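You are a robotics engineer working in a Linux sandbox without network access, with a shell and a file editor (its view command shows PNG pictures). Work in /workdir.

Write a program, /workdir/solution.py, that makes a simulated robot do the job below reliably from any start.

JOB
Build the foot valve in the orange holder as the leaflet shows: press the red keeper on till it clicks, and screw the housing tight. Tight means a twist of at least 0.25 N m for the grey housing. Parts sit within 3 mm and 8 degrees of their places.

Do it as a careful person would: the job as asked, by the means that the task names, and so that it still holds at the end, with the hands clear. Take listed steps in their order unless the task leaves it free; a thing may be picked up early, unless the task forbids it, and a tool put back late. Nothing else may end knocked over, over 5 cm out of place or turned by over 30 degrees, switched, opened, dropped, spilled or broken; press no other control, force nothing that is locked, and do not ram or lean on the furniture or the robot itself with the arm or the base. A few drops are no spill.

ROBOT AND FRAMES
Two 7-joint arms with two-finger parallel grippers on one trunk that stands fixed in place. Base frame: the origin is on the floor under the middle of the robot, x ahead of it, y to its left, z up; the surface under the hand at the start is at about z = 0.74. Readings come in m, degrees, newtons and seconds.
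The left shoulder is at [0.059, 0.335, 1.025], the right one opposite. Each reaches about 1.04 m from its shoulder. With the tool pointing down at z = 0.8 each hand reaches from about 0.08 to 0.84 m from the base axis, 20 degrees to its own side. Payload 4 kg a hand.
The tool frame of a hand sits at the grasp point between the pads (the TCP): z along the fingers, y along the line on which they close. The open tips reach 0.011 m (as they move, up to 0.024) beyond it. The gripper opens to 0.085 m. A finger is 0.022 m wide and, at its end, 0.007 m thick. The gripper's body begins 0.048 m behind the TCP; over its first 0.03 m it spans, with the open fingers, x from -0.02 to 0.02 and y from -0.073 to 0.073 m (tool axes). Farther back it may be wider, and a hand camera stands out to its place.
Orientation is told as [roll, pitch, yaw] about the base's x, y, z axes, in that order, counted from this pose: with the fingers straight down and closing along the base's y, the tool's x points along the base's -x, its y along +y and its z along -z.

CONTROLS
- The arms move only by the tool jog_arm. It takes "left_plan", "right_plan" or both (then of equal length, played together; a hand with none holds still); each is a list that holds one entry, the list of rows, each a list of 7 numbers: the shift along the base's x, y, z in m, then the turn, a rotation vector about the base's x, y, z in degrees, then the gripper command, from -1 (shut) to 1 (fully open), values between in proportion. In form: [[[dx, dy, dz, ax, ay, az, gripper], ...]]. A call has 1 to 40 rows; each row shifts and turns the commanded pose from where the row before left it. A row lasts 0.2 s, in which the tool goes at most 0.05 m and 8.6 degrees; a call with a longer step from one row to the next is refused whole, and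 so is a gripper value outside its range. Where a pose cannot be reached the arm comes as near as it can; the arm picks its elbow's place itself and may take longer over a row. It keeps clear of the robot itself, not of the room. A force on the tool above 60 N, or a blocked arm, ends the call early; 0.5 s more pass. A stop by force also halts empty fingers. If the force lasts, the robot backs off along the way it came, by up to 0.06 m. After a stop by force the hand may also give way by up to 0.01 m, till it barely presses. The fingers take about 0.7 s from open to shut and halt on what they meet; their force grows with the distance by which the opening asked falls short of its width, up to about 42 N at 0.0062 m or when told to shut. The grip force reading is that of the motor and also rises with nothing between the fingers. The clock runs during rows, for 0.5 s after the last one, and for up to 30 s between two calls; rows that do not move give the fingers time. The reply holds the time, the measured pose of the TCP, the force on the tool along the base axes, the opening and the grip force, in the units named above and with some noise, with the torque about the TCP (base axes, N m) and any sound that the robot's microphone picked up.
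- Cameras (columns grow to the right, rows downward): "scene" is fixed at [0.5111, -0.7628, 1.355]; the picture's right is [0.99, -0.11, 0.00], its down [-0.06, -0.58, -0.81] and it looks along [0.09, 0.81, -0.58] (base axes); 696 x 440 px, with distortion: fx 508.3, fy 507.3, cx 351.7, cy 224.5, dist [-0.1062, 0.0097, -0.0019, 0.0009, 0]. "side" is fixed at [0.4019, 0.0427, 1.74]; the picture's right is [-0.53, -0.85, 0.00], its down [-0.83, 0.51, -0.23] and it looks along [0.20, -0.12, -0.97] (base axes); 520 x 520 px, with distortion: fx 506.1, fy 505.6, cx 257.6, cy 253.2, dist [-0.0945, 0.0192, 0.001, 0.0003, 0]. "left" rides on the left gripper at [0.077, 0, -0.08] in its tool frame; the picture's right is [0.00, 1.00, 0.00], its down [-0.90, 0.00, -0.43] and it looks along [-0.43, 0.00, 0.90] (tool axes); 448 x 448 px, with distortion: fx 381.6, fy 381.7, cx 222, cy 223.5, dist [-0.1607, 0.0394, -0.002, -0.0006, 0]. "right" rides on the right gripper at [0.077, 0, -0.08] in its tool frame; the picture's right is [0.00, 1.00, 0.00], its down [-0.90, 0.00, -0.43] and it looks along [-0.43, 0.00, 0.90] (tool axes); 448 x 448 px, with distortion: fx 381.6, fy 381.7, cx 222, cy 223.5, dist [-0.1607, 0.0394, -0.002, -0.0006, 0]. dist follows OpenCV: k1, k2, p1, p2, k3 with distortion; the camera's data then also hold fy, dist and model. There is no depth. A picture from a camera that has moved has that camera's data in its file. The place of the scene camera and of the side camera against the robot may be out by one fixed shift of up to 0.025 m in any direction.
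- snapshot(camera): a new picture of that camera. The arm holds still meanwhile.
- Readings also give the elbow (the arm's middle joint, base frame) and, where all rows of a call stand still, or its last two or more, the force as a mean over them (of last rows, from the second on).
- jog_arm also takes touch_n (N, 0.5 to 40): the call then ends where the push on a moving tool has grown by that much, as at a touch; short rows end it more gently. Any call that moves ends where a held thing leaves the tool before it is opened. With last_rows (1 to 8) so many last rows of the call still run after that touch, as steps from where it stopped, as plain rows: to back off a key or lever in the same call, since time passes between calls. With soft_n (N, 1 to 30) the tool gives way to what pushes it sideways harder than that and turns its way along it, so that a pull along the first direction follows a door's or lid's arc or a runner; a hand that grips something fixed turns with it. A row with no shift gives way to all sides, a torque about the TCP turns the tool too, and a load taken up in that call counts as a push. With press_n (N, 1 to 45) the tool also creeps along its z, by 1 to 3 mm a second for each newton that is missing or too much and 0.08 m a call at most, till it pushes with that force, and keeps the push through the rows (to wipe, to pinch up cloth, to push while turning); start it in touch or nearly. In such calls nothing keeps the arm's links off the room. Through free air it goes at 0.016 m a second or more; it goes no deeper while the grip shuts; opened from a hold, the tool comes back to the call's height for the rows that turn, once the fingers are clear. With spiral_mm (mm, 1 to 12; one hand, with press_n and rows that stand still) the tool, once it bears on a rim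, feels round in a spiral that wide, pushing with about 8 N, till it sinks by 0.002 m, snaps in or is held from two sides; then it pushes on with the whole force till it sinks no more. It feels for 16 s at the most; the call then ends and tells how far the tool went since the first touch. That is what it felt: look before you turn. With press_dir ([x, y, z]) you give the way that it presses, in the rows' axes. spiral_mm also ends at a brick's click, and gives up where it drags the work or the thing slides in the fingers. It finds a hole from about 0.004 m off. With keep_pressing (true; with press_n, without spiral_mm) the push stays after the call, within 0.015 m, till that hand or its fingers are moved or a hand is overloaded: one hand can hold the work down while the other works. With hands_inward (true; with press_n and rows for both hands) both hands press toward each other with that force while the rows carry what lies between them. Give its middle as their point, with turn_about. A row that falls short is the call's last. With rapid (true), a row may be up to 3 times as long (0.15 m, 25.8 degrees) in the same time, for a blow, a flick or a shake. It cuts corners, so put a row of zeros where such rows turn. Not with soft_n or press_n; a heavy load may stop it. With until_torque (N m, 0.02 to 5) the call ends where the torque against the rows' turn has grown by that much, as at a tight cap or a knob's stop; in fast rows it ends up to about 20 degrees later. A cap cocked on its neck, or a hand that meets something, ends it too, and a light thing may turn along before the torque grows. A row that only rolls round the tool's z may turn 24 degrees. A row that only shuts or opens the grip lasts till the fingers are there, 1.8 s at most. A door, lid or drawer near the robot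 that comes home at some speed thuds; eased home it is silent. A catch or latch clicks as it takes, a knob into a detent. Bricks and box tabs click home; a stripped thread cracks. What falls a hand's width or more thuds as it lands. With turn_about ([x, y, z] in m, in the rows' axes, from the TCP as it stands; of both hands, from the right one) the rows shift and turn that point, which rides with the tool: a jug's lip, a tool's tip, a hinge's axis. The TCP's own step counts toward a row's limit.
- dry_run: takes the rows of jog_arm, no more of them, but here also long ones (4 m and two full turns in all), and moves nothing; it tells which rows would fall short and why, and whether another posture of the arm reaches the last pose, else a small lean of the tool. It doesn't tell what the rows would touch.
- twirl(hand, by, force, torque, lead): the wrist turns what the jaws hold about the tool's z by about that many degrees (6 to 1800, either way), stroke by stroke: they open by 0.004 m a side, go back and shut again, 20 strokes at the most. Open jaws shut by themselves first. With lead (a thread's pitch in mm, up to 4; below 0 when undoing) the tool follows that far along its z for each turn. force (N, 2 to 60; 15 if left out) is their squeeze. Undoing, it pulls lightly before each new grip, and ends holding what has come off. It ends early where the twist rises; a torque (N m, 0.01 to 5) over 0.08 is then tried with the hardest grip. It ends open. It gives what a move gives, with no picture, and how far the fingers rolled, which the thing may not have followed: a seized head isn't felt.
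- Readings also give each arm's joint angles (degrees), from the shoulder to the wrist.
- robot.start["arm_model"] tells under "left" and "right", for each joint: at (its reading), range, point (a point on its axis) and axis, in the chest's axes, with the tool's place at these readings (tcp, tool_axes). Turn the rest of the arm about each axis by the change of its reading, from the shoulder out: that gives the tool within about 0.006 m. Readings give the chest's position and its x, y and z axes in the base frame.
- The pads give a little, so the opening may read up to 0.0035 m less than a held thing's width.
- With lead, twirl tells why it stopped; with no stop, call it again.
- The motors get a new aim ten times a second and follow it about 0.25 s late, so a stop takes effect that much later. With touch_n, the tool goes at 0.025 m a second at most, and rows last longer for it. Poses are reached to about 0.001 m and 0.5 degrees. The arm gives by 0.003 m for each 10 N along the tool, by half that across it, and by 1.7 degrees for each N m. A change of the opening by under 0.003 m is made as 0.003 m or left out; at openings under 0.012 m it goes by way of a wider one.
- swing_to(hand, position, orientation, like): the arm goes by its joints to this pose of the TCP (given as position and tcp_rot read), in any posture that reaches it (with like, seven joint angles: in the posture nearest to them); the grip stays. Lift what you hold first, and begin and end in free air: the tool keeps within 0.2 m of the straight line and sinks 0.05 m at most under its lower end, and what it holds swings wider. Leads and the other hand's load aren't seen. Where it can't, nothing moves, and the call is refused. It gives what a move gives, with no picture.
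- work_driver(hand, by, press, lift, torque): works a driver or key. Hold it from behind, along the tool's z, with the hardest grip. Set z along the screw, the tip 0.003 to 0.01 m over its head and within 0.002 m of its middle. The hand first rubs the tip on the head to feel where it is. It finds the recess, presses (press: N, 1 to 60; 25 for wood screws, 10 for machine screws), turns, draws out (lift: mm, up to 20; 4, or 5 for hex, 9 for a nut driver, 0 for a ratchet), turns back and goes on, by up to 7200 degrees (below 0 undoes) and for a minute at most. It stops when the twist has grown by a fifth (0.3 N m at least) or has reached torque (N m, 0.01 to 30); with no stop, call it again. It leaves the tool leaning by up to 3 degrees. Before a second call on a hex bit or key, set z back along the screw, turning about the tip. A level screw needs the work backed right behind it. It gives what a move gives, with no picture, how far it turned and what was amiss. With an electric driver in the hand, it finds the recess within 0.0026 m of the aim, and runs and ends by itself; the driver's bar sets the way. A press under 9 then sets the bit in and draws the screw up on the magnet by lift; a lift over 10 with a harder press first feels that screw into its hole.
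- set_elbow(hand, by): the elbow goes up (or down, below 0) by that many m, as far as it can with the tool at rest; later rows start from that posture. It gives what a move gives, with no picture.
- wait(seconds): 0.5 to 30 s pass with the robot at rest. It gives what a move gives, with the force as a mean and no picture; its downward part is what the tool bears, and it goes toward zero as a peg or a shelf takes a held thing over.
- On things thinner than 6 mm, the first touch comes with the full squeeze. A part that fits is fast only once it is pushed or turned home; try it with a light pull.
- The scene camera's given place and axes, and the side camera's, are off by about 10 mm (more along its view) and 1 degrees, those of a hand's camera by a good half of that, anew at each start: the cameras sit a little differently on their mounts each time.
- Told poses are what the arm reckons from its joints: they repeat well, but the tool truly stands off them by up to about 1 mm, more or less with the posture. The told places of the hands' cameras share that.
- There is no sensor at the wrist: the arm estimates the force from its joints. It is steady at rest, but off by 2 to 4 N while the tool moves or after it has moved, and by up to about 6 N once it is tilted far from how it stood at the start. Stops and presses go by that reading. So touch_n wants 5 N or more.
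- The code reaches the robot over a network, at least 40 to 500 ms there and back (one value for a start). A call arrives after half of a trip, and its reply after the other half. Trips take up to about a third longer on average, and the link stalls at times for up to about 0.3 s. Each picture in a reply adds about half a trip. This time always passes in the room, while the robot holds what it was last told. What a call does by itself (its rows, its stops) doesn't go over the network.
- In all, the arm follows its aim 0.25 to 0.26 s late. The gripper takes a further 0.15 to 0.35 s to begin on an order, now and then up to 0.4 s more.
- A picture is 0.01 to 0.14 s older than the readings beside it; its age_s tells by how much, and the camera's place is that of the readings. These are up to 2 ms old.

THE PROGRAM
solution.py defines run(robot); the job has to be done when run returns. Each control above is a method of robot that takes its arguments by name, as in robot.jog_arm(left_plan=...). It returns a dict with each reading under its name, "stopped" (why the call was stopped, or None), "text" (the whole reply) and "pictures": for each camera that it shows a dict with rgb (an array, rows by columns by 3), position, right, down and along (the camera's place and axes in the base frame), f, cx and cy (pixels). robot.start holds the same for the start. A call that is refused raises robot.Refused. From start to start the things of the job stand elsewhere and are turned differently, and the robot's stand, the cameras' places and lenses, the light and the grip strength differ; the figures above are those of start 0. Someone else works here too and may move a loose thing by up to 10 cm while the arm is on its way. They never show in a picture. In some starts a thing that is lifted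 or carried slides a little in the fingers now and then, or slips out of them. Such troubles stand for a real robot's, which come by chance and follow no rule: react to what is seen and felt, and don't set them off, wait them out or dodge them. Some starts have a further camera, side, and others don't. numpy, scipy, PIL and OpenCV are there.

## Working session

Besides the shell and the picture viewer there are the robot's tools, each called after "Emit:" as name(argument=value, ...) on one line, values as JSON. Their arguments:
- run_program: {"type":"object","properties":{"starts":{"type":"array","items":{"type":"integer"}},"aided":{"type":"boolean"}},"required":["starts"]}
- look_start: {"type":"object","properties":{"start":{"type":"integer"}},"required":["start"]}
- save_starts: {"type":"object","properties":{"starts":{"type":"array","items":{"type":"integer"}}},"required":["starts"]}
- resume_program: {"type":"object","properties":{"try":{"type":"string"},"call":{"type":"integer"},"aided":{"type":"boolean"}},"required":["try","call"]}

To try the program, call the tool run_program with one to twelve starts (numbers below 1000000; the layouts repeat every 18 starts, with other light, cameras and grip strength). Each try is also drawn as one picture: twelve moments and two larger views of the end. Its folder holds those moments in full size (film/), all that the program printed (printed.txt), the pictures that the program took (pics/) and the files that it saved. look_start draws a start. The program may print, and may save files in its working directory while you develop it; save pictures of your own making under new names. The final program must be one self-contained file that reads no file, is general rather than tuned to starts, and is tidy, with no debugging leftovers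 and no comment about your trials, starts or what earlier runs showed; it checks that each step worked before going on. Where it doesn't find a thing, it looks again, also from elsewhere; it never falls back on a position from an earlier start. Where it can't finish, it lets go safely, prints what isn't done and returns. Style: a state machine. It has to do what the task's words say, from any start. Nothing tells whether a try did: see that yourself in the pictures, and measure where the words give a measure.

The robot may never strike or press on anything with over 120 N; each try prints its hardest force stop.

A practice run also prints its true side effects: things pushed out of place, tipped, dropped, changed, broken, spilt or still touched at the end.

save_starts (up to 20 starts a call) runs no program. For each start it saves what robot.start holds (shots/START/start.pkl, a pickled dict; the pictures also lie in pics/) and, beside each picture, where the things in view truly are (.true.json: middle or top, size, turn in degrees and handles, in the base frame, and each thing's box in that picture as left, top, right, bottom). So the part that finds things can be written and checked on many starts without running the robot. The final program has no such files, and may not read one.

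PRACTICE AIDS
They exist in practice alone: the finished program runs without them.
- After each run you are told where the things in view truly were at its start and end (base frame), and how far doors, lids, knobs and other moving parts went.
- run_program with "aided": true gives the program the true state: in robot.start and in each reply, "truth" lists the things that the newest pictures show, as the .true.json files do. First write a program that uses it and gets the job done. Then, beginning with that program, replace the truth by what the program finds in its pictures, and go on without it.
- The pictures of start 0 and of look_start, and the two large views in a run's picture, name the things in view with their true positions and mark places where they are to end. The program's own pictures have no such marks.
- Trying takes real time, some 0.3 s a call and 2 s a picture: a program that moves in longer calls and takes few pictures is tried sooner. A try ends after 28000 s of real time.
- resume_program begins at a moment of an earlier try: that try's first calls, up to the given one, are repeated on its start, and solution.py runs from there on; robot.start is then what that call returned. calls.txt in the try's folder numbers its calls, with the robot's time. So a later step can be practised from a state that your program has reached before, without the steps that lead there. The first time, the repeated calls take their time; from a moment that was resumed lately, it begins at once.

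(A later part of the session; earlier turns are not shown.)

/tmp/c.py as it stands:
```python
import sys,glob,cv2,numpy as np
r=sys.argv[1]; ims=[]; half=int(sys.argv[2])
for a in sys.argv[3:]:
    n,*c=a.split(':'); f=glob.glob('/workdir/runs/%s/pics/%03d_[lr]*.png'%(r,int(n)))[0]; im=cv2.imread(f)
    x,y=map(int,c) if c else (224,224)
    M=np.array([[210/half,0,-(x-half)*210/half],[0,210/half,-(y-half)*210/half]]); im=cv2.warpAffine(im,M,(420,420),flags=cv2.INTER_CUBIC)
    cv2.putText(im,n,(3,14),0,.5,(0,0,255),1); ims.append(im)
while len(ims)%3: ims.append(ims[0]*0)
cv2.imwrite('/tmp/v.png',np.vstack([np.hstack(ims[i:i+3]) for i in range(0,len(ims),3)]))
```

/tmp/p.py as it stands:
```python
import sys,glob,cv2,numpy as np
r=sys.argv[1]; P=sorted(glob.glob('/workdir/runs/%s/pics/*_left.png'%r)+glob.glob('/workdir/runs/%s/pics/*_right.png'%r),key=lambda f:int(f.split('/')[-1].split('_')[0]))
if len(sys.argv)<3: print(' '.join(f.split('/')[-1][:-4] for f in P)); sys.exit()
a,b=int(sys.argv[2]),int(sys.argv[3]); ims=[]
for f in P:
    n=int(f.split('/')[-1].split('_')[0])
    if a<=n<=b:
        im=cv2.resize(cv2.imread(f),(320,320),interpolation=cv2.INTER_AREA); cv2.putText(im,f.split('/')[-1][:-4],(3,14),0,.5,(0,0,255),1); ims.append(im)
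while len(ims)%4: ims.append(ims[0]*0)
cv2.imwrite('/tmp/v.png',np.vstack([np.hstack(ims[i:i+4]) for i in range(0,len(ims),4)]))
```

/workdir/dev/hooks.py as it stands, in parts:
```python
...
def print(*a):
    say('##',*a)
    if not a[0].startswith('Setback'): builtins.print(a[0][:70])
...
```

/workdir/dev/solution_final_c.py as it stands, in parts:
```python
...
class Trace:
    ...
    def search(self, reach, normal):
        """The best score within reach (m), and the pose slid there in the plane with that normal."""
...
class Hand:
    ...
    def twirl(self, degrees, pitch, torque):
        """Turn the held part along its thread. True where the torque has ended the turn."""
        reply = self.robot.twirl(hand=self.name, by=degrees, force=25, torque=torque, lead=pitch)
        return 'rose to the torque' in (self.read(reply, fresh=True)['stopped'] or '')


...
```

View /tmp/v.png

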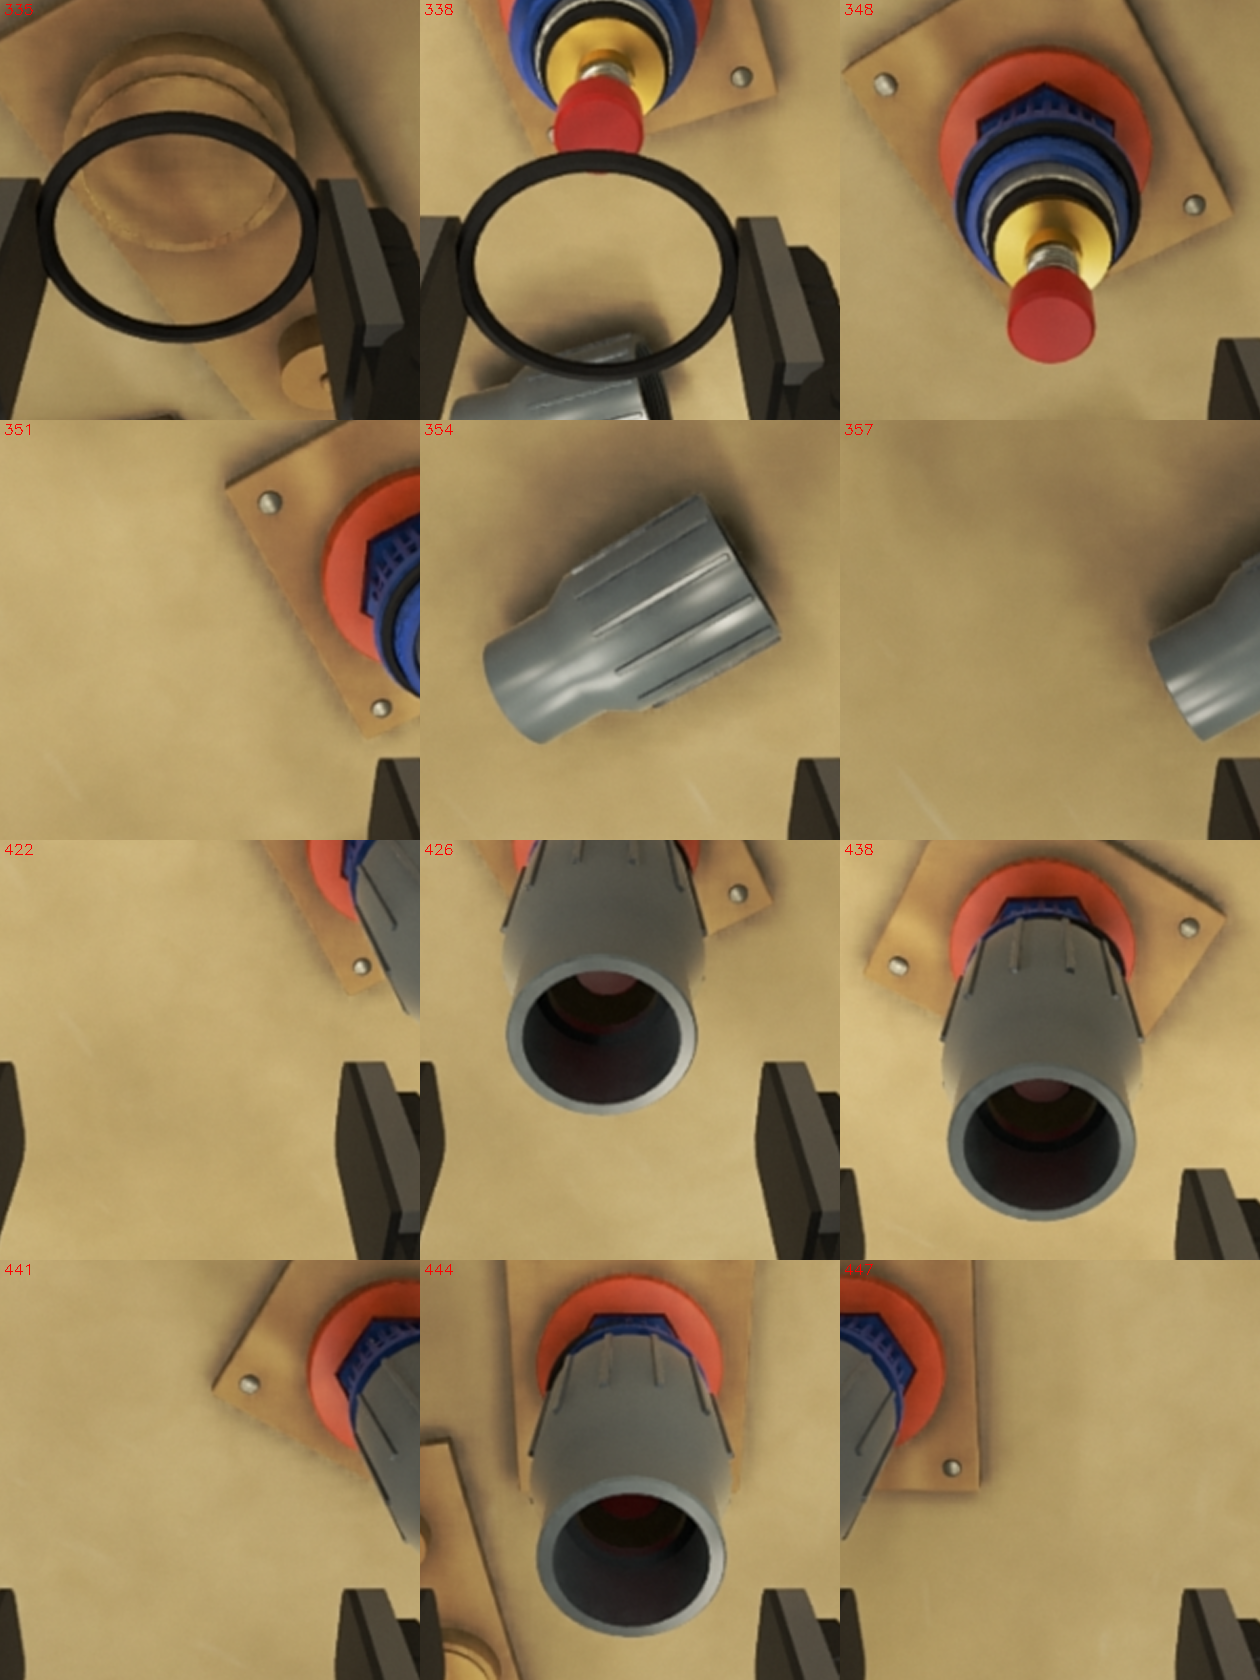

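```bash
cd /workdir; python /tmp/c.py 055_start514 62 348:222:220 351:350:220 438:224:185 441:340:190 444:224:190 447:100:190; cp /tmp/v.png /tmp/v1.png; python /tmp/p.py 055_start513 | tr ' ' '\n' | tail -20 | tr '\n' ' '; tail -24 runs/055_start513/calls.txt | tr '\n' ';'; grep -h twirl runs/055_start5*/calls.txt | awk '{print}' | head -0; for d in runs/055_start5*; do echo -n "$d "; awk '{if($4=="twirl") printf "%.1f ", $2-p; p=$2}' $d/calls.txt; echo; done
```

```text
303_left 306_left 310_left 340_left 343_left 353_left 356_left 361_right 364_right 369_right 375_right 378_right 387_right 390_right 397_left 403_left 406_left 410_left 421_left 424_left 360 584.8 s snapshot;361 585.5 s dry_run;362 588.8 s jog_arm;363 588.9 s snapshot;364 592.4 s jog_arm;365 595.1 s jog_arm;366 596.6 s jog_arm;367 596.8 s snapshot;368 665.2 s twirl;369 721.9 s twirl;370 735.4 s twirl;371 736.8 s jog_arm;372 739.1 s jog_arm;373 740.3 s jog_arm;374 740.5 s dry_run;375 742.0 s jog_arm;376 742.1 s snapshot;377 742.4 s dry_run;378 744.1 s jog_arm;379 744.2 s snapshot;380 744.8 s dry_run;381 750.4 s jog_arm;382 750.6 s dry_run;383 751.9 s jog_arm;runs/055_start504 68.3 56.6 13.3 
runs/055_start505 64.7 70.9 13.8 
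runs/055_start506 69.1 55.9 13.7 
runs/055_start507 64.5 69.0 13.0 
runs/055_start508 67.0 68.1 13.0 
runs/055_start509 68.9 56.8 13.3 
runs/055_start510 68.3 66.8 14.1 
runs/055_start511 67.3 69.6 13.4 
runs/055_start512 67.1 57.1 13.9 
runs/055_start513 68.4 56.7 13.5 
runs/055_start514 66.4 22.7 13.5 12.7 12.9 
runs/055_start515 67.4 56.5 13.7 
```

View /tmp/v1.png

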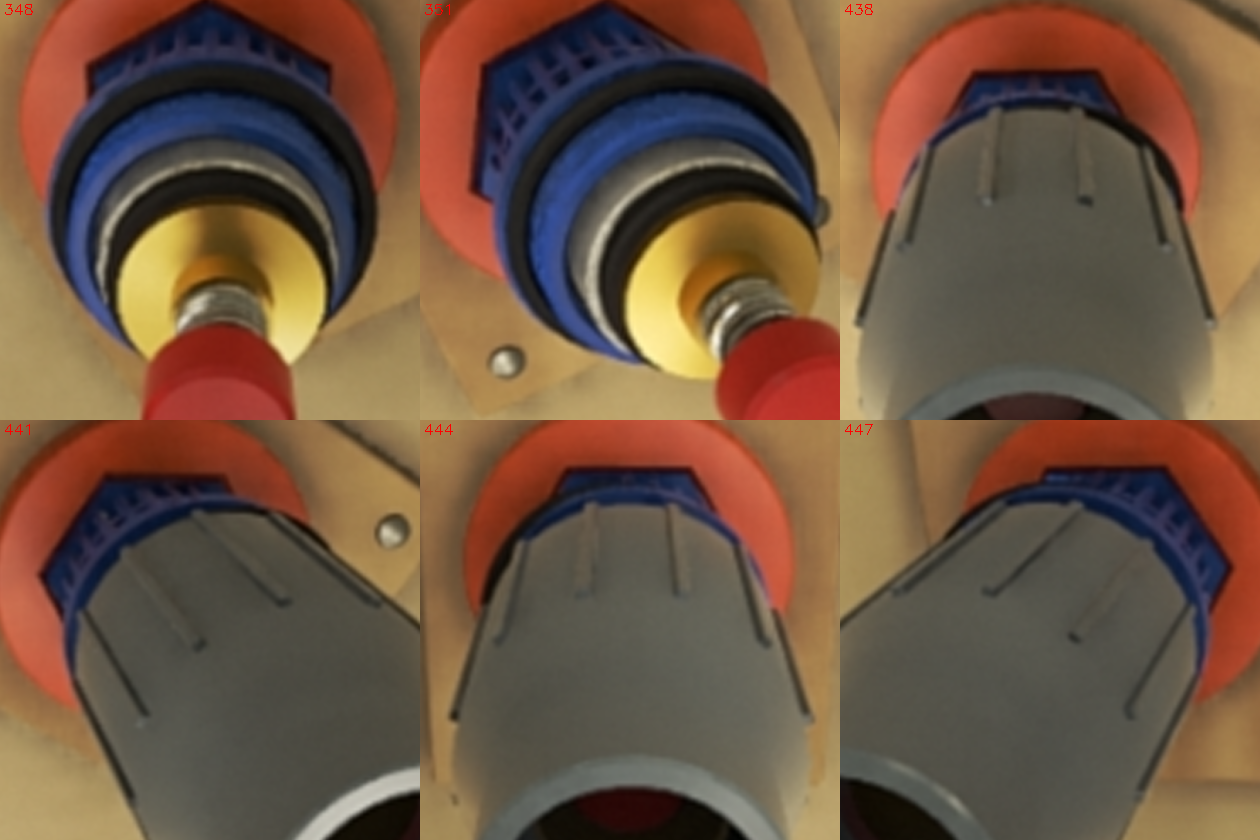

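```bash
cd /workdir; sed -n '338,392p' runs/055_start514/calls.txt | tr '\n' ';'; echo; python /tmp/p.py 055_start514 381 426; cat dev/hooks.py
```

```text
338 503.8 s jog_arm;339 505.2 s jog_arm;340 507.7 s jog_arm;341 508.0 s dry_run;342 511.5 s jog_arm;343 511.6 s snapshot;344 511.7 s dry_run;345 513.5 s jog_arm;346 513.6 s snapshot;347 529.1 s jog_arm;348 529.2 s dry_run;349 531.0 s jog_arm;350 531.0 s snapshot;351 532.3 s jog_arm;352 534.8 s jog_arm;353 537.2 s jog_arm;354 538.5 s jog_arm;355 539.9 s jog_arm;356 540.0 s snapshot;357 540.5 s dry_run;358 544.1 s jog_arm;359 544.2 s snapshot;360 547.7 s jog_arm;361 550.2 s jog_arm;362 551.8 s jog_arm;363 551.9 s snapshot;364 618.3 s twirl;365 641.0 s twirl;366 654.5 s twirl;367 655.9 s jog_arm;368 657.2 s jog_arm;369 658.4 s jog_arm;370 658.5 s dry_run;371 659.7 s jog_arm;372 659.7 s snapshot;373 659.8 s dry_run;374 661.4 s jog_arm;375 661.5 s snapshot;376 662.0 s dry_run;377 666.4 s jog_arm;378 666.4 s snapshot;379 666.5 s dry_run;380 667.9 s jog_arm;381 668.0 s snapshot;382 671.6 s jog_arm;383 671.7 s dry_run;384 673.2 s jog_arm;385 673.3 s snapshot;386 674.6 s jog_arm;387 677.4 s jog_arm;388 679.8 s jog_arm;389 692.5 s twirl;390 705.4 s twirl;391 706.8 s jog_arm;392 708.1 s jog_arm;


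# ======================= dev hooks
import pickle, time, traceback, builtins, random
np.set_printoptions(precision=1,suppress=True,linewidth=200)
DROPS0={}; SEED=0; STRAY0={}; SHALLOW=False; RESUME=None; FLIP0={}; UPTO=None
LOG=[]; CUR={'job':None,'calls':0,'t':0,'truth':{},'file':None,'drop':None,'rng':None}
def say(*a): builtins.print(*a,file=CUR['file'],flush=True)
def print(*a):
    say('##',*a)
    if not a[0].startswith('Setback'): builtins.print(a[0][:70])
def _tag():
    j=CUR['job']; return (j.part.name if j.todo else '-')+'/'+j.state.name
class Spy:
    def __init__(s,r): s.r=r; s.start=r.start; s.Refused=r.Refused
    def raw(s,n,**k):
        r=getattr(s.r,n)(**k); CUR['calls']+=1; CUR['t']=r.get('time',CUR['t']); CUR['last']=r
        if n=='snapshot': CUR['pic']=r['pictures'][k['camera']]; CUR['truth']={t['name']:t for t in r.get('truth',[])}
        if r.get('heard'): say('    heard',r['heard'])
        if r.get('stopped') and 'as much as was asked' not in r['stopped']: say('    stop:',r['stopped'][:200],'@',np.array(r['left_position'])*1e3 if 'left_plan' in k or k.get('hand')=='left' else np.array(r['right_position'])*1e3)
        if n=='dry_run' and 'fall short' in r['text']: say('    dry:',r['text'][:260].replace('\n',' '))
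        if n=='twirl': say('    twirl',r.get('fingers rolled'),r[k['hand']+'_position'],r[k['hand']+'_grip_width'])
        if n=='swing_to': say('    swing')
        return r
    def __getattr__(s,n):
        def call(**k):
            j=CUR['job']
            if n=='jog_arm' and j.grasp and CUR['drop'] is not None and j.grasp.hand.name+'_plan' in k and 'touch_n' not in k:
                key=j.grasp.hand.name+'_plan'; rows=k[key][0]
                if CUR['drop']<len(rows):
                    g=rows[0][6]; wide=min(1,2*(j.grasp.hand.opening+0.014)/OPEN-1)
                    s.raw(n,**{key:[(rows[:CUR['drop']]+[r[:6]+[wide] for r in (rows[CUR['drop']:]+[STILL]*4)[:4]])[:40]]})
                    r=dict(s.raw(n,**{key:[[STILL+[wide]]*3]})); CUR['drop']=None
                    say('    FORCED DROP at',np.array(r[key[:-5]+'_position'])*1e3); r['stopped']='forced: left the tool'; return r
                CUR['drop']-=len(rows)
            return s.raw(n,**k)
        return call
def _true(part):
    for n,t in CUR['truth'].items():
        if n.endswith(part.name): return t
def _err(part,pose):
    t=_true(part)
    return '' if not t else 'true %s %s'%(np.array(t['centre'])*1e3,t['tilt']) if pose is None else 'err %s tilt %.0f/%s'%((part.shape.middle(pose)-t['centre'])*1e3,angle(pose.axis,UP),t['tilt'])
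_look=Hand.look
def look(h):
    v=_look(h); j=CUR['job']; p=dict(CUR['pic']); p['rgb']=cv2.imencode('.png',np.ascontiguousarray(p['rgb']))[1]
    LOG.append((_tag(),h.name,p,(h.tool.p,h.tool.R),h.opening,(h.mount.p,h.mount.R),CUR['truth'],
      {k:{a.name:(b.p,b.R) for a,b in d.items()} for k,d in(('built',j.bench.built),('loose',j.bench.loose))},j.grasp and (j.grasp.hold.p,j.grasp.hold.R,j.grasp.grip[:]),
      dict(leaflet=j.bench.leaflet and (j.bench.leaflet.p,j.bench.leaflet.R),strips={k[0].name:(v.p,v.R) for k,v in j.bench.strips.items()},bobbins={k.name:v for k,v in j.bench.bobbins.items()})))
    return v
Hand.look=look
_sink=Hand.sink
def sink(h,depth,**k):
    z=h.aim.p.copy(); r=_sink(h,depth,**k); j=CUR['job']
    say('    sink',r,'went %.1f of %.1f'%((z[2]-h.tool.p[2])*1e3,depth*1e3),'side',(h.tool.p-z)[:2]*1e3,'bottom %.1f'%((h.tool@j.grasp.hold).p[2]*1e3-750) if j.grasp else '','F',np.array(CUR['last'][h.name+'_ft_force'])); return r
Hand.sink=sink
_follow=Hand.follow
def follow(h,poses,*a,**k):
    try: return _follow(h,poses,*a,**k)
    except Slipped: raise
    except Setback:
        say('    HELD',(h.tool.p-poses[-1].p)*1e3,rotvec(h.tool.R@poses[-1].R.T),'at',h.tool.p*1e3,h.angles(h.tool),'F',np.array(CUR['last'][h.name+'_ft_force']),CUR['last'].get(h.name+'_joint angles'),CUR['last']['text'][:150].replace('\n',' ')); raise
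Hand.follow=follow
_inh=in_hand
def in_hand(part,hold,grip,view,felt=False):
    s,h=_inh(part,hold,grip,view,felt); g=UP*grip.height*MM
    say('    in-hand #%d %.2f'%(len(LOG)-1,s),(h(g)-hold(g))*1e3,rotvec(h.R@hold.R.T),_err(part,view.tool@h)); return s,h
_find=Bench.find
def find(b,part,views,**k):
    p=_find(b,part,views,**k)
    if part is not HOLDER: say('    find #%d'%(len(LOG)-1),part.name,p and ('%.2f'%rating(part,p,views,b.cover(part)),np.round(part.shape.middle(p)*1e3).tolist(),round(angle(p.axis,UP))),_err(part,p) if len(views)==2 else '')
    return p
Bench.find=find
_refine=refine
def refine(part,pose,views,cover=(),**k):
    p=_refine(part,pose,views,cover,**k)
    if 'place' in k:
        z=CUR['job'].bench.built[HOLDER]; say('    refine #%d'%(len(LOG)-1),part.name,'%.2f'%rating(part,p,views,cover),'moved',(part.shape.middle(p)-part.shape.middle(pose))*1e3,'at',(p.p-z.p)*1e3,'tilt %.1f'%angle(p.axis,UP),_err(part,p))
    return p
_pick=Planner.pick
def pick(P):
    g=_pick(P)
    if g: say('    plan',g.hand.name,'w',g.grip.width,'' if g.grip in P.part.grips else 'makeshift','open %.0f'%(g.opening*1e3),g.hand.angles(g.tool(P.bench.loose[P.part])),'phi %.0f'%g.lean)
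    return g
Planner.pick=pick
_close=Job.close_on
def close_on(j,g):
    c=CUR['calls']
    try: _close(j,g)
    finally: say('    closed %.1f force %.1f calls %d'%(g.hand.opening*1e3,g.hand.squeeze,CUR['calls']-c))
    name=j.part.name; CUR['drop']=None
    if DROPS.get(name,0)>0 and CUR['rng'].random()<DROPS[name]: CUR['drop']=CUR['rng'].randint(4,32); DROPS[name]-=0.7
Job.close_on=close_on
_insert=Job.insert
def insert(j):
    name=j.part.name; r=CUR['rng']
    if STRAY.get(name,0)>0 and CUR['stray'] and r.random()<STRAY[name]:
        STRAY[name]=0; g=j.grasp; h=g.hand
        for _ in range(50):
            xy=[r.uniform(.30,.36),r.uniform(-.55,.55)] if r.random()<.65 else [r.uniform(.35,.62),r.choice((-1,1))*r.uniform(.48,.58)]
            t=tool_pose([*xy,.8],180+r.uniform(-40,40),h.angles(h.aim)[1]); t=t.moved(UP*(TABLE+.008-t(j.load(h))[:,2].min()))
            if h.effort(t)<math.inf and np.hypot(*(j.bench.obstacles(None)-t.p)[:,:2].T).min()>.09:
                j.travel(h,t); j.let_go(); say('    FORCED stray',t.p*1e3); j.detours+=1
                j.bench.loose[j.part]=j.part.shape.resting(j.bench.built[HOLDER].p-.07*X,TABLE)
                return State.LOCATE
    if j.grasp.lean>100: CUR['flips'][name]=9
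    if name in FLIP0 and j.grasp.lean<30 and CUR['flips'].get(name,0)<3:
        CUR['flips'][name]=CUR['flips'].get(name,0)+1; g=j.grasp; h=g.hand
        for _ in range(400):
            t=tool_pose([r.uniform(.45,.7),r.uniform(-.3,.3),.8],r.uniform(0,360),FLIP0[name]); t=t.moved(UP*(TABLE+.012-t(j.load(h))[:,2].min()))
            if h.strain(t)<.93 and gaps(g.boxes,t.inverse()(Planner(j.bench,j.hands,j.part).obstacles)).min()>.02 and np.hypot(*(j.bench.obstacles(None)-t.p)[:,:2].T).min()>.04 and j.bench.before_leaflet(t(j.load(h)))>.03:
                j.travel(h,t); j.let_go(); say('    FORCED flip',t.p*1e3); j.detours+=1
                j.bench.loose[j.part]=j.part.shape.resting((t@g.hold).p,TABLE)
                return State.LOCATE
    return _insert(j)
Job.insert=insert
_pick2=Job.pick
def pick2(j):
    r=_pick2(j)
    if j.part is HOUSING and r is State.INSERT and j.grasp.grip.width==38 and SHALLOW and not CUR.get('shallow'):
        CUR['shallow']=True; CUR['mode']=CUR['rng'].random()
        g=j.grasp; h=g.hand; d=CUR['rng'].uniform(.008,.017); held=h.tool@g.hold
        h.follow([h.aim.moved(-UP*(held.p[2]-TABLE-.004))],.01); h.sink(.008); held=h.tool@g.hold
        h.grip(g.opening); h.rise(d); h.grip(.038-SQUEEZE); j.grasp=g._replace(hold=h.tool.inverse()@held); j.lift_clear(h); say('    FORCED shallow',d,CUR['mode'])
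    return r
Job.pick=pick2
_twirl=Hand.twirl
def twirl(h,deg,*a):
    if CUR.get('mode',1)<.5:
        CUR['mode']=1; _twirl(h,CUR['rng'].choice((45,400,900)),*a); h.opening=0; say('    FORCED lost grip'); return False
    return _twirl(h,deg,*a)
Hand.twirl=twirl
_grip=Hand.grip
def grip(h,o):
    _grip(h,o)
    if CUR['job'].todo and CUR['job'].part is O_RING and .044<o<.0505: say('      grip %.1f %.1f %.1f yaw %.0f'%(o*1e3,h.opening*1e3,h.squeeze,h.angles(h.tool)[0]))
Hand.grip=grip
def _wrap(name):
    f=getattr(Job,name)
    def g(j):
        say('%s call %d t %.0f cpu %.0f'%(_tag(),CUR['calls'],CUR['t'],time.process_time()))
        r=f(j)
        if name=='calibrate': say('    holder',j.bench.built[HOLDER].p*1e3,*[np.r_[(h.mount.p-CAMERA_MOUNT.p)*1e3,rotvec(h.mount.R@CAMERA_MOUNT.R.T)] for h in j.hands])
        return r
    setattr(Job,name,g)
for _s in State:
    if _s is not State.END: _wrap(_s.name.lower())
def run(robot):
    global DROPS,STRAY
    STRAY=dict(STRAY0); CUR['stray']=True; CUR['flips']={}; CUR['shallow']=False; CUR['mode']=1
    DROPS=dict(DROPS0); LOG.clear(); CUR.update(file=open('trace.txt','w'),calls=0,drop=None,rng=random.Random(int(np.asarray(robot.start.get('pictures',{}).get('left',{}).get('rgb',0)).sum())+SEED))
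    spy=Spy(robot); spy.start=dict(robot.start)
    if RESUME: spy.start.setdefault('arm_model',pickle.load(open('/workdir/shots/0/start.pkl','rb'))['arm_model'])
    j=CUR['job']=Job(spy)
    if RESUME:
        old=pickle.load(open('/workdir/runs/%s/log.pkl'%RESUME[0],'rb')); l=old[RESUME[1]]; N={p.name:p for p in PARTS+(HOLDER,)}; b=j.bench
        b.built={N[n]:Pose(*p) for n,p in l[7]['built'].items()}; b.loose={N[n]:Pose(*p) for n,p in l[7]['loose'].items()}
        b.leaflet=l[9]['leaflet'] and Pose(*l[9]['leaflet']); b.bobbins={N[n]:p for n,p in l[9]['bobbins'].items()}
        b.strips={[k for k in STRIPS if k[0].name==n][0]:Pose(*p) for n,p in l[9]['strips'].items()}
        for h in j.hands: h.mount=Pose(*[o for o in old if o[1]==h.name][-1][5]); h.asked=h.opening
        j.todo=list(PARTS[PARTS.index(N[l[0].split('/')[0]]):]); j.state=State.LOCATE; j.detours=1; j.surveys=1
        j.views=[(j.hands[0],j.hands[0].look())]
    if UPTO: j.todo=j.todo[:[p.name for p in j.todo].index(UPTO)+1]
    try: j.run()
    except Exception: builtins.print('CRASH'); say('CRASH',traceback.format_exc())
    finally: pickle.dump(LOG,open('log.pkl','wb')); CUR['file'].close()
```

View /tmp/v.png

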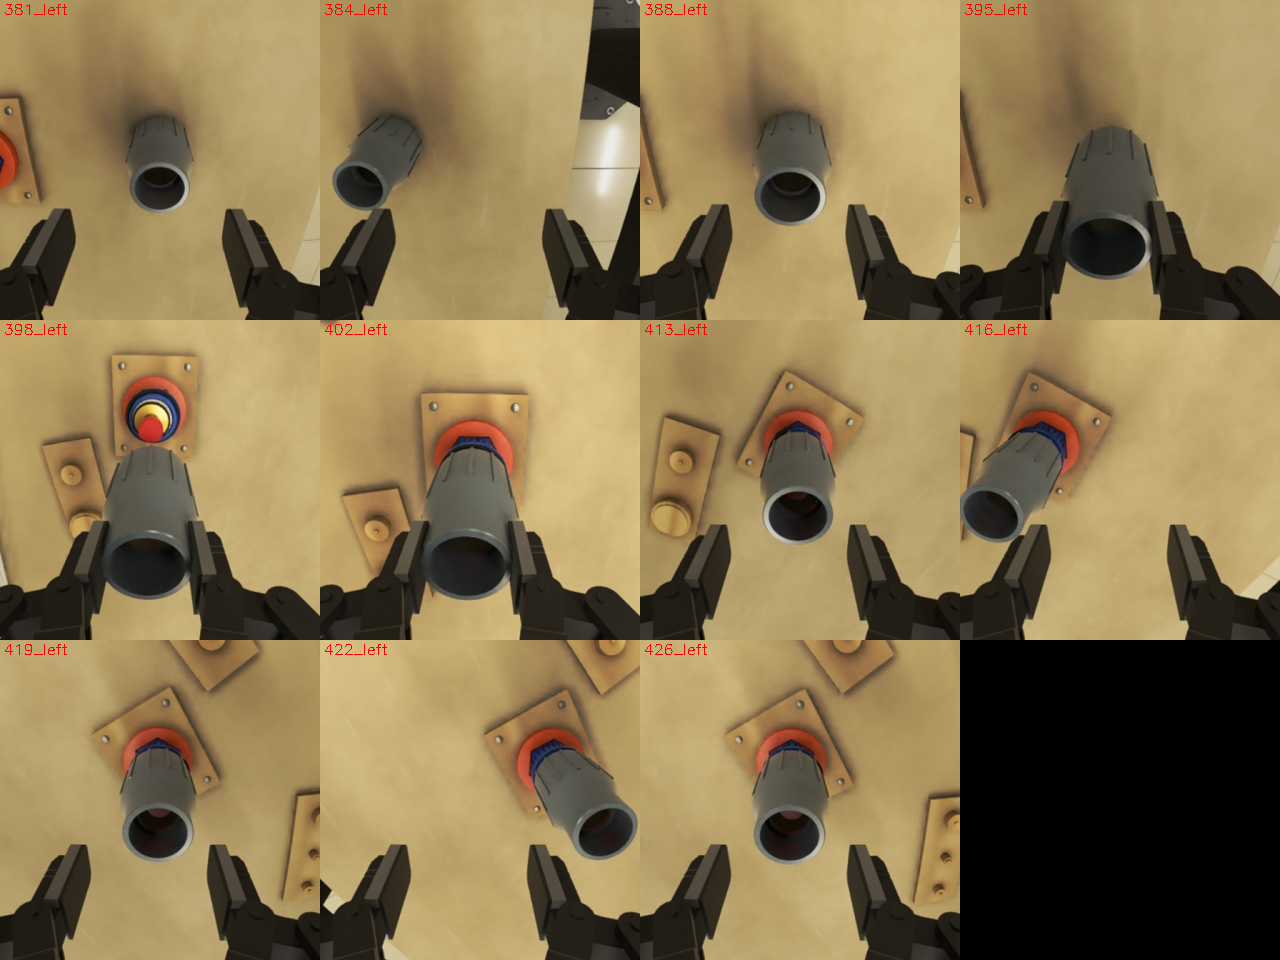

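```bash
cd /workdir; cat > solution.py <<'EOF'
import numpy as np
def run(robot):
    def show(tag):
        out=[]
        T={}
        for cam in ('left','scene'):
            r=robot.snapshot(camera=cam)
            T.update({t['name']:t for t in r.get('truth',[])})
        for n,t in T.items():
            if n.split()[-1] in('o-ring','housing','strainer'): out.append('%s %s t%s y%s'%(n.split()[-1][:4],np.round(np.array(t['centre'])*1e3,1).tolist(),t['tilt'],t['yaw']))
        print(tag,' | '.join(out))
    show('start')
    for by in (1080,1080,1080):
        r=robot.twirl(hand='left',by=by,force=25,torque=0.4,lead=2.0)
        print(r['stopped'],r.get('fingers rolled'),r['left_position'],r['left_tcp_rot'],r['left_ft_force'],r['left_wrist_torque'],r.get('heard'))
        show('after')
EOF
```

```text
(no output)
```

Emit:
resume_program(try="055_start514", call=363, aided=true)

```text
start 514: the program ran to its end; ended at 701 s after 11 calls; force stops 0; side effects: none; picture: runs/056_start514/film.png
truly, at the start (base frame, m): blue strainer middle [0.584, 0.335, 0.769], turned -24.0 degrees; stemmed seat middle [0.593, 0.158, 0.764], turned 34.0 degrees; rubber disc middle [0.714, 0.125, 0.761], turned -81.0 degrees; brass flange middle [0.75, -0.101, 0.764], turned -114.0 degrees; steel spring middle [0.751, -0.001, 0.747], turned -30.0 degrees; black o-ring middle [0.702, 0.199, 0.761], turned -81.0 degrees; red keeper middle [0.706, -0.202, 0.764], turned -114.0 degrees; grey housing middle [0.539, -0.112, 0.766], turned -178.0 degrees; short bobbin strip middle [0.708, 0.162, 0.751], turned -81.0 degrees; long bobbin strip middle [0.728, -0.152, 0.751], turned -114.0 degrees
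truly, at the end (base frame, m): blue strainer middle [0.618, 0.05, 0.779], turned -32.0 degrees; stemmed seat middle [0.619, 0.049, 0.826], turned 30.0 degrees; rubber disc middle [0.619, 0.05, 0.816], turned -81.0 degrees; brass flange middle [0.619, 0.049, 0.824], turned -113.0 degrees; steel spring middle [0.619, 0.048, 0.836], turned -31.0 degrees; black o-ring middle [0.618, 0.05, 0.798], turned -81.0 degrees; red keeper middle [0.619, 0.049, 0.85], turned -114.0 degrees; grey housing middle [0.618, 0.05, 0.842], turned 51.0 degrees; short bobbin strip middle [0.708, 0.162, 0.751], turned -80.0 degrees; long bobbin strip middle [0.728, -0.152, 0.751], turned -114.0 degrees; foot valve leaflet middle [0.934, 0.154, 0.873], turned -95.0 degrees
start stra [618.0, 49.0, 779.0] t1 y-30.0 | o-ri [618.0, 49.0, 798.0] t1 y-79.0 | hous [618.0, 49.0, 850.0] t1 y61.0
None 840.0 [0.6172, 0.0528, 0.8894] [-0.9, 0.0, -29.0] [-0.9, -1.0, 0.5] [0.31, -0.15, 0.08] None
after stra [618.0, 50.0, 779.0] t0 y-32.0 | o-ri [618.0, 50.0, 798.0] t0 y-82.0 | hous [618.0, 50.0, 845.0] t0 y-59.0
the twist at the wrist rose to the torque asked for 605.0 [0.6184, 0.0525, 0.8865] [1.1, -0.4, 132.8] [-0.5, -0.4, 0.9] [0.11, -0.15, 0.02] None
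after stra [618.0, 50.0, 779.0] t0 y-31.0 | o-ri [618.0, 50.0, 798.0] t0 y-80.0 | hous [618.0, 50.0, 842.0] t0 y53.0
the twist at the wrist rose to the torque asked for 19.0 [0.6189, 0.0515, 0.8871] [0.9, 0.0, 109.9] [0.1, 0.1, 0.6] [-0.06, 0.06, -0.01] None
after stra [618.0, 50.0, 779.0] t0 y-32.0 | o-ri [618.0, 50.0, 798.0] t0 y-81.0 | hous [618.0, 50.0, 842.0] t0 y51.0
```

Emit:
resume_program(try="055_start514", call=364, aided=true)

```text
start 514: the program ran to its end; ended at 715 s after 11 calls; force stops 0; side effects: none; picture: runs/057_start514/film.png
truly, at the start (base frame, m): blue strainer middle [0.584, 0.335, 0.769], turned -24.0 degrees; stemmed seat middle [0.593, 0.158, 0.764], turned 34.0 degrees; rubber disc middle [0.714, 0.125, 0.761], turned -81.0 degrees; brass flange middle [0.75, -0.101, 0.764], turned -114.0 degrees; steel spring middle [0.751, -0.001, 0.747], turned -30.0 degrees; black o-ring middle [0.702, 0.199, 0.761], turned -81.0 degrees; red keeper middle [0.706, -0.202, 0.764], turned -114.0 degrees; grey housing middle [0.539, -0.112, 0.766], turned -178.0 degrees; short bobbin strip middle [0.708, 0.162, 0.751], turned -81.0 degrees; long bobbin strip middle [0.728, -0.152, 0.751], turned -114.0 degrees
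truly, at the end (base frame, m): blue strainer middle [0.618, 0.05, 0.779], turned -30.0 degrees; black o-ring middle [0.618, 0.049, 0.798], turned -77.0 degrees; red keeper middle [0.619, 0.05, 0.85], turned -112.0 degrees; grey housing middle [0.618, 0.05, 0.842], turned 52.0 degrees; short bobbin strip middle [0.708, 0.162, 0.751], turned -80.0 degrees; long bobbin strip middle [0.728, -0.152, 0.751], turned -114.0 degrees; foot valve leaflet middle [0.934, 0.154, 0.873], turned -95.0 degrees
start stra [618.0, 50.0, 779.0] t0 y-32.0 | o-ri [618.0, 50.0, 798.0] t0 y-79.0 | hous [618.0, 50.0, 845.0] t0 y-58.0
the twist at the wrist rose to the torque asked for 605.0 [0.6176, 0.0533, 0.8868] [0.3, 0.6, 133.0] [-1.6, 0.4, 0.9] [-0.13, -0.18, 0.01] None
after stra [618.0, 50.0, 779.0] t0 y-31.0 | o-ri [618.0, 50.0, 798.0] t0 y-78.0 | hous [618.0, 50.0, 842.0] t0 y53.0
the twist at the wrist rose to the torque asked for 8.0 [0.6169, 0.0541, 0.8871] [0.1, 0.8, 110.6] [-0.4, -0.9, 1.7] [0.07, -0.03, 0.04] None
after stra [618.0, 50.0, 779.0] t0 y-32.0 | o-ri [618.0, 50.0, 798.0] t0 y-79.0 | hous [618.0, 50.0, 842.0] t0 y52.0
the twist at the wrist rose to the torque asked for 2.0 [0.6167, 0.054, 0.8871] [0.0, 0.7, 106.6] [-0.8, 0.1, 1.0] [-0.03, -0.14, -0.05] None
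after stra [618.0, 50.0, 779.0] t0 y-30.0 | o-ri [618.0, 49.0, 798.0] t0 y-77.0 | hous [618.0, 50.0, 842.0] t0 y52.0
```

Emit:
resume_program(try="055_start514", call=365, aided=true)

```text
start 514: the program ran to its end; ended at 682 s after 11 calls; force stops 0; side effects: none; picture: runs/058_start514/film.png
truly, at the start (base frame, m): blue strainer middle [0.584, 0.335, 0.769], turned -24.0 degrees; stemmed seat middle [0.593, 0.158, 0.764], turned 34.0 degrees; rubber disc middle [0.714, 0.125, 0.761], turned -81.0 degrees; brass flange middle [0.75, -0.101, 0.764], turned -114.0 degrees; steel spring middle [0.751, -0.001, 0.747], turned -30.0 degrees; black o-ring middle [0.702, 0.199, 0.761], turned -81.0 degrees; red keeper middle [0.706, -0.202, 0.764], turned -114.0 degrees; grey housing middle [0.539, -0.112, 0.766], turned -178.0 degrees; short bobbin strip middle [0.708, 0.162, 0.751], turned -81.0 degrees; long bobbin strip middle [0.728, -0.152, 0.751], turned -114.0 degrees
truly, at the end (base frame, m): blue strainer middle [0.618, 0.05, 0.779], turned -31.0 degrees; black o-ring middle [0.62, 0.049, 0.794], turned -61.0 degrees; red keeper middle [0.618, 0.049, 0.85], turned -113.0 degrees; grey housing middle [0.618, 0.05, 0.845], turned -91.0 degrees; short bobbin strip middle [0.708, 0.162, 0.751], turned -80.0 degrees; long bobbin strip middle [0.728, -0.152, 0.751], turned -114.0 degrees; foot valve leaflet middle [0.934, 0.154, 0.873], turned -95.0 degrees
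start stra [618.0, 50.0, 779.0] t0 y-30.0 | o-ri [621.0, 49.0, 794.0] t17 y-60.0 | hous [618.0, 50.0, 845.0] t0 y-67.0
the twist at the wrist rose to the torque asked for 2.0 [0.616, 0.0533, 0.8896] [0.4, 0.8, 133.3] [-0.2, 0.5, 1.5] [-0.03, -0.01, 0.05] None
after stra [618.0, 50.0, 779.0] t0 y-29.0 | o-ri [620.0, 49.0, 794.0] t17 y-59.0 | hous [618.0, 50.0, 845.0] t0 y-74.0
the twist at the wrist rose to the torque asked for 3.0 [0.6159, 0.0533, 0.8897] [0.1, 0.9, 125.4] [0.3, 0.1, 0.8] [-0.1, 0.04, 0.08] None
after stra [618.0, 50.0, 779.0] t0 y-31.0 | o-ri [620.0, 49.0, 794.0] t17 y-61.0 | hous [618.0, 50.0, 845.0] t0 y-82.0
the twist at the wrist rose to the torque asked for 2.0 [0.6158, 0.0538, 0.8897] [0.1, 0.9, 117.1] [-1.0, -0.2, 1.4] [0.02, -0.04, 0.05] None
after stra [618.0, 50.0, 779.0] t0 y-31.0 | o-ri [620.0, 49.0, 794.0] t17 y-61.0 | hous [618.0, 50.0, 845.0] t0 y-91.0
```

```bash
cd /workdir; python - <<'EOF'
import glob,re,numpy as np
Z=[]
for f in sorted(glob.glob('runs/0[45]*/trace.txt')):
    L=[l for l in open(f) if l.startswith('    refine') and ' housing ' in l and 'err' in l]
    for l in L:
        at=np.array(re.search(r'at \[(.*?)\]',l)[1].split(),float); err=np.array(re.search(r'err \[(.*?)\]',l)[1].split(),float); sc=float(l.split()[3])
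        if sc>.7 and np.abs(err).max()<6: Z.append((*at,*err,sc))
Z=np.array(Z); h=Z[np.abs(Z[:,2]-Z[:,5]-49.4)<1.2]; print(len(Z),len(h)); print(np.percentile(h[:,2]-49,[0,2,10,50,90,98,100]),np.percentile(h[:,5],[0,2,10,50,90,98,100]))
print(np.sort(np.abs(h[:,:2]).max(1))[-8:])
EOF
cat > solution.py <<'EOF'
import numpy as np
def run(robot):
    def show(tag):
        out=[]
        T={}
        for cam in ('left','scene'):
            r=robot.snapshot(camera=cam)
            T.update({t['name']:t for t in r.get('truth',[])})
        for n,t in T.items():
            if n.split()[-1] in('o-ring','housing','strainer'): out.append('%s %s t%s y%s'%(n.split()[-1][:4],np.round(np.array(t['centre'])*1e3,1).tolist(),t['tilt'],t['yaw']))
        print(tag,' | '.join(out))
    show('start')
    for by in (-90,-180,-360,1080,1080,200):
        r=robot.twirl(hand='left',by=by,force=40,torque=0.4 if by>0 else 1.5,lead=2.0*np.sign(by))
        print(r['stopped'],r.get('fingers rolled'),r['left_position'],r['left_grip_width'],r.get('heard'))
        show('after')
EOF
```

```text
34 34
[-0.3   -0.234  0.1    0.4    0.9    1.034  1.1  ] [-0.9   -0.9   -0.5   -0.25   0.27   0.368  0.5  ]
[0.8 0.9 0.9 0.9 1.1 1.1 1.3 1.4]
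```

Emit:
resume_program(try="055_start514", call=365, aided=true)

```text
start 514: the program ran to its end; ended at 794 s after 20 calls; force stops 0; side effects: none; picture: runs/059_start514/film.png
truly, at the start (base frame, m): blue strainer middle [0.584, 0.335, 0.769], turned -24.0 degrees; stemmed seat middle [0.593, 0.158, 0.764], turned 34.0 degrees; rubber disc middle [0.714, 0.125, 0.761], turned -81.0 degrees; brass flange middle [0.75, -0.101, 0.764], turned -114.0 degrees; steel spring middle [0.751, -0.001, 0.747], turned -30.0 degrees; black o-ring middle [0.702, 0.199, 0.761], turned -81.0 degrees; red keeper middle [0.706, -0.202, 0.764], turned -114.0 degrees; grey housing middle [0.539, -0.112, 0.766], turned -178.0 degrees; short bobbin strip middle [0.708, 0.162, 0.751], turned -81.0 degrees; long bobbin strip middle [0.728, -0.152, 0.751], turned -114.0 degrees
truly, at the end (base frame, m): blue strainer middle [0.618, 0.05, 0.779], turned -30.0 degrees; black o-ring middle [0.62, 0.049, 0.794], turned -60.0 degrees; red keeper middle [0.618, 0.05, 0.85], turned -113.0 degrees; grey housing middle [0.618, 0.05, 0.845], turned -40.0 degrees; short bobbin strip middle [0.708, 0.162, 0.751], turned -80.0 degrees; long bobbin strip middle [0.728, -0.152, 0.751], turned -114.0 degrees; foot valve leaflet middle [0.934, 0.154, 0.873], turned -95.0 degrees
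start stra [618.0, 50.0, 779.0] t0 y-30.0 | o-ri [621.0, 49.0, 794.0] t17 y-60.0 | hous [618.0, 50.0, 845.0] t0 y-67.0
None -90.0 [0.6162, 0.0515, 0.8907] 0.0568 None
after stra [618.0, 50.0, 779.0] t0 y-28.0 | o-ri [620.0, 49.0, 794.0] t18 y-57.0 | hous [618.0, 50.0, 846.0] t0 y22.0
None -180.0 [0.6172, 0.0525, 0.8923] 0.0573 None
after stra [618.0, 50.0, 779.0] t0 y-28.0 | o-ri [620.0, 49.0, 794.0] t20 y-57.0 | hous [618.0, 50.0, 847.0] t0 y-158.0
None -360.0 [0.617, 0.052, 0.8956] 0.0573 None
after stra [618.0, 50.0, 779.0] t0 y-28.0 | o-ri [620.0, 49.0, 794.0] t20 y-57.0 | hous [618.0, 50.0, 849.0] t0 y-158.0
the twist at the wrist rose to the torque asked for 565.0 [0.6172, 0.0522, 0.8933] 0.0573 None
after stra [618.0, 50.0, 779.0] t0 y-30.0 | o-ri [620.0, 49.0, 794.0] t18 y-60.0 | hous [618.0, 50.0, 846.0] t0 y-17.0
the twist at the wrist rose to the torque asked for 8.0 [0.6175, 0.0522, 0.8934] 0.0573 None
after stra [618.0, 50.0, 779.0] t0 y-29.0 | o-ri [620.0, 49.0, 794.0] t18 y-59.0 | hous [618.0, 50.0, 845.0] t0 y-31.0
the twist at the wrist rose to the torque asked for 2.0 [0.6178, 0.0524, 0.8935] 0.0573 None
after stra [618.0, 50.0, 779.0] t0 y-30.0 | o-ri [620.0, 49.0, 794.0] t18 y-60.0 | hous [618.0, 50.0, 845.0] t0 y-40.0
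```

```bash
cd /workdir; cat > solution.py <<'EOF'
import numpy as np
def run(robot):
    def show(tag):
        out=[]
        T={}
        for cam in ('left','scene'):
            r=robot.snapshot(camera=cam)
            T.update({t['name']:t for t in r.get('truth',[])})
        for n,t in T.items():
            if n.split()[-1] in('o-ring','housing','strainer'): out.append('%s %s t%s y%s'%(n.split()[-1][:4],np.round(np.array(t['centre'])*1e3,1).tolist(),t['tilt'],t['yaw']))
        print(tag,' | '.join(out))
    print(robot.start['text'])
    for by in (1080,):
        r=robot.twirl(hand='left',by=by,force=25,torque=0.4,lead=2.0)
        print(r['text'])
        show('after')
EOF
```

```text
(no output)
```

Emit:
resume_program(try="055_start514", call=364, aided=true)

```text
start 514: the program ran to its end; ended at 641 s after 3 calls; force stops 0; side effects: none; picture: runs/060_start514/film.png
truly, at the start (base frame, m): blue strainer middle [0.584, 0.335, 0.769], turned -24.0 degrees; stemmed seat middle [0.593, 0.158, 0.764], turned 34.0 degrees; rubber disc middle [0.714, 0.125, 0.761], turned -81.0 degrees; brass flange middle [0.75, -0.101, 0.764], turned -114.0 degrees; steel spring middle [0.751, -0.001, 0.747], turned -30.0 degrees; black o-ring middle [0.702, 0.199, 0.761], turned -81.0 degrees; red keeper middle [0.706, -0.202, 0.764], turned -114.0 degrees; grey housing middle [0.539, -0.112, 0.766], turned -178.0 degrees; short bobbin strip middle [0.708, 0.162, 0.751], turned -81.0 degrees; long bobbin strip middle [0.728, -0.152, 0.751], turned -114.0 degrees
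truly, at the end (base frame, m): blue strainer middle [0.618, 0.05, 0.779], turned -30.0 degrees; black o-ring middle [0.621, 0.049, 0.794], turned -60.0 degrees; grey housing middle [0.618, 0.05, 0.845], turned -67.0 degrees; short bobbin strip middle [0.708, 0.162, 0.751], turned -80.0 degrees; long bobbin strip middle [0.728, -0.152, 0.751], turned -114.0 degrees; foot valve leaflet middle [0.934, 0.154, 0.873], turned -95.0 degrees
time: 618.3
left_position: [0.6168, 0.0528, 0.8894]
left_tcp_rot: [-1.0, -0.7, -28.7]
left_ft_force: [-0.3, 0.1, 1.1]
left_mean force: [-0.21, 0.07, 1.09]
left_wrist_torque: [0.01, -0.08, 0.05]
left_grip_width: 0.0573
left_finger_force: 0.1
left_joint angles: [9.3, 55.9, -42.4, 57.8, 34.1, 76.4, 163.8]
left_elbow: [0.4029, 0.2811, 1.2641]
right_position: [0.3601, -0.4797, 1.0001]
right_tcp_rot: [0.0, -0.2, -179.9]
right_ft_force: [0.2, -0.2, -0.3]
right_mean force: [0.44, -0.1, -0.16]
right_wrist_torque: [0.11, 0.09, 0.02]
right_grip_width: 0.036
right_finger_force: 0.1
right_joint angles: [-19.5, 6.8, 8.1, 108.2, -1.0, 65.2, 28.1]
right_elbow: [0.1062, -0.3521, 1.442]
chest position: [-0.0001, 0.0, 1.0247]
chest axes: [[1.0, 0.0, 0.0], [0.0, 1.0, 0.0], [0.0, 0.0, 1.0]]
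fingers rolled: 840.0
strokes: 6
time: 641.0
left_position: [0.6164, 0.053, 0.8896]
left_tcp_rot: [0.6, 0.9, 142.7]
left_ft_force: [0.1, 0.4, 0.9]
left_mean force: [0.18, 0.35, 0.9]
left_wrist_torque: [-0.08, 0.06, -0.06]
left_grip_width: 0.0568
left_finger_force: 0.1
left_joint angles: [23.7, 49.6, -5.2, 59.0, 3.4, 70.8, 9.2]
left_elbow: [0.355, 0.2061, 1.2981]
right_position: [0.3601, -0.4797, 1.0001]
right_tcp_rot: [0.0, -0.2, -179.9]
right_ft_force: [0.9, -0.6, 0.3]
right_mean force: [0.93, -0.6, 0.33]
right_wrist_torque: [0.12, 0.19, 0.05]
right_grip_width: 0.036
right_finger_force: 0.1
right_joint angles: [-19.5, 6.9, 8.1, 108.2, -1.0, 65.2, 28.1]
right_elbow: [0.1062, -0.3521, 1.442]
chest position: [-0.0001, 0.0, 1.0247]
chest axes: [[1.0, 0.0, 0.0], [0.0, 1.0, 0.0], [0.0, 0.0, 1.0]]
fingers rolled: 2.0
strokes: 2
stopped: the twist at the wrist rose to the torque asked for
after stra [618.0, 50.0, 779.0] t0 y-30.0 | o-ri [621.0, 49.0, 794.0] t17 y-60.0 | hous [618.0, 50.0, 845.0] t0 y-67.0
```

```bash
cd /workdir; cat > solution.py <<'EOF'
import numpy as np
def run(robot):
    def show(tag):
        out=[]
        r=robot.snapshot(camera='scene')
        T={t['name']:t for t in r.get('truth',[])}
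        for n,t in T.items():
            if n.split()[-1] in('o-ring','housing','strainer'): out.append('%s %s t%s y%s'%(n.split()[-1][:4],np.round(np.array(t['centre'])*1e3).astype(int).tolist(),t['tilt'],t['yaw']))
        print(tag,' | '.join(out))
        return T.get('black o-ring',{}).get('tilt',0)>8
    for k in range(60):
        by=12 if k%2==0 else -12
        r=robot.twirl(hand='left',by=by,force=25,torque=0.4,lead=2.0*np.sign(by))
        if k<2 or k%6==5 or r['stopped']:
            if show('%d t%.0f %s %s %s'%(k,r['time'],r['left_position'],r['left_grip_width'],(r['stopped'] or '')[:20])): break
EOF
```

```text
(no output)
```

Emit:
resume_program(try="055_start514", call=364, aided=true)

```text
start 514: the program ran to its end; ended at 639 s after 2 calls; force stops 0; side effects: none; picture: runs/061_start514/film.png
truly, at the start (base frame, m): blue strainer middle [0.584, 0.335, 0.769], turned -24.0 degrees; stemmed seat middle [0.593, 0.158, 0.764], turned 34.0 degrees; rubber disc middle [0.714, 0.125, 0.761], turned -81.0 degrees; brass flange middle [0.75, -0.101, 0.764], turned -114.0 degrees; steel spring middle [0.751, -0.001, 0.747], turned -30.0 degrees; black o-ring middle [0.702, 0.199, 0.761], turned -81.0 degrees; red keeper middle [0.706, -0.202, 0.764], turned -114.0 degrees; grey housing middle [0.539, -0.112, 0.766], turned -178.0 degrees; short bobbin strip middle [0.708, 0.162, 0.751], turned -81.0 degrees; long bobbin strip middle [0.728, -0.152, 0.751], turned -114.0 degrees
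truly, at the end (base frame, m): blue strainer middle [0.618, 0.05, 0.779], turned -31.0 degrees; black o-ring middle [0.62, 0.049, 0.794], turned -61.0 degrees; grey housing middle [0.618, 0.05, 0.845], turned -61.0 degrees; short bobbin strip middle [0.708, 0.162, 0.751], turned -80.0 degrees; long bobbin strip middle [0.728, -0.152, 0.751], turned -114.0 degrees; foot valve leaflet middle [0.934, 0.154, 0.873], turned -95.0 degrees
0 t639 [0.6169, 0.0528, 0.8899] 0.0573 the twist at the wri stra [618, 50, 779] t0 y-31.0 | o-ri [620, 49, 794] t18 y-61.0 | hous [618, 50, 845] t0 y-61.0
```

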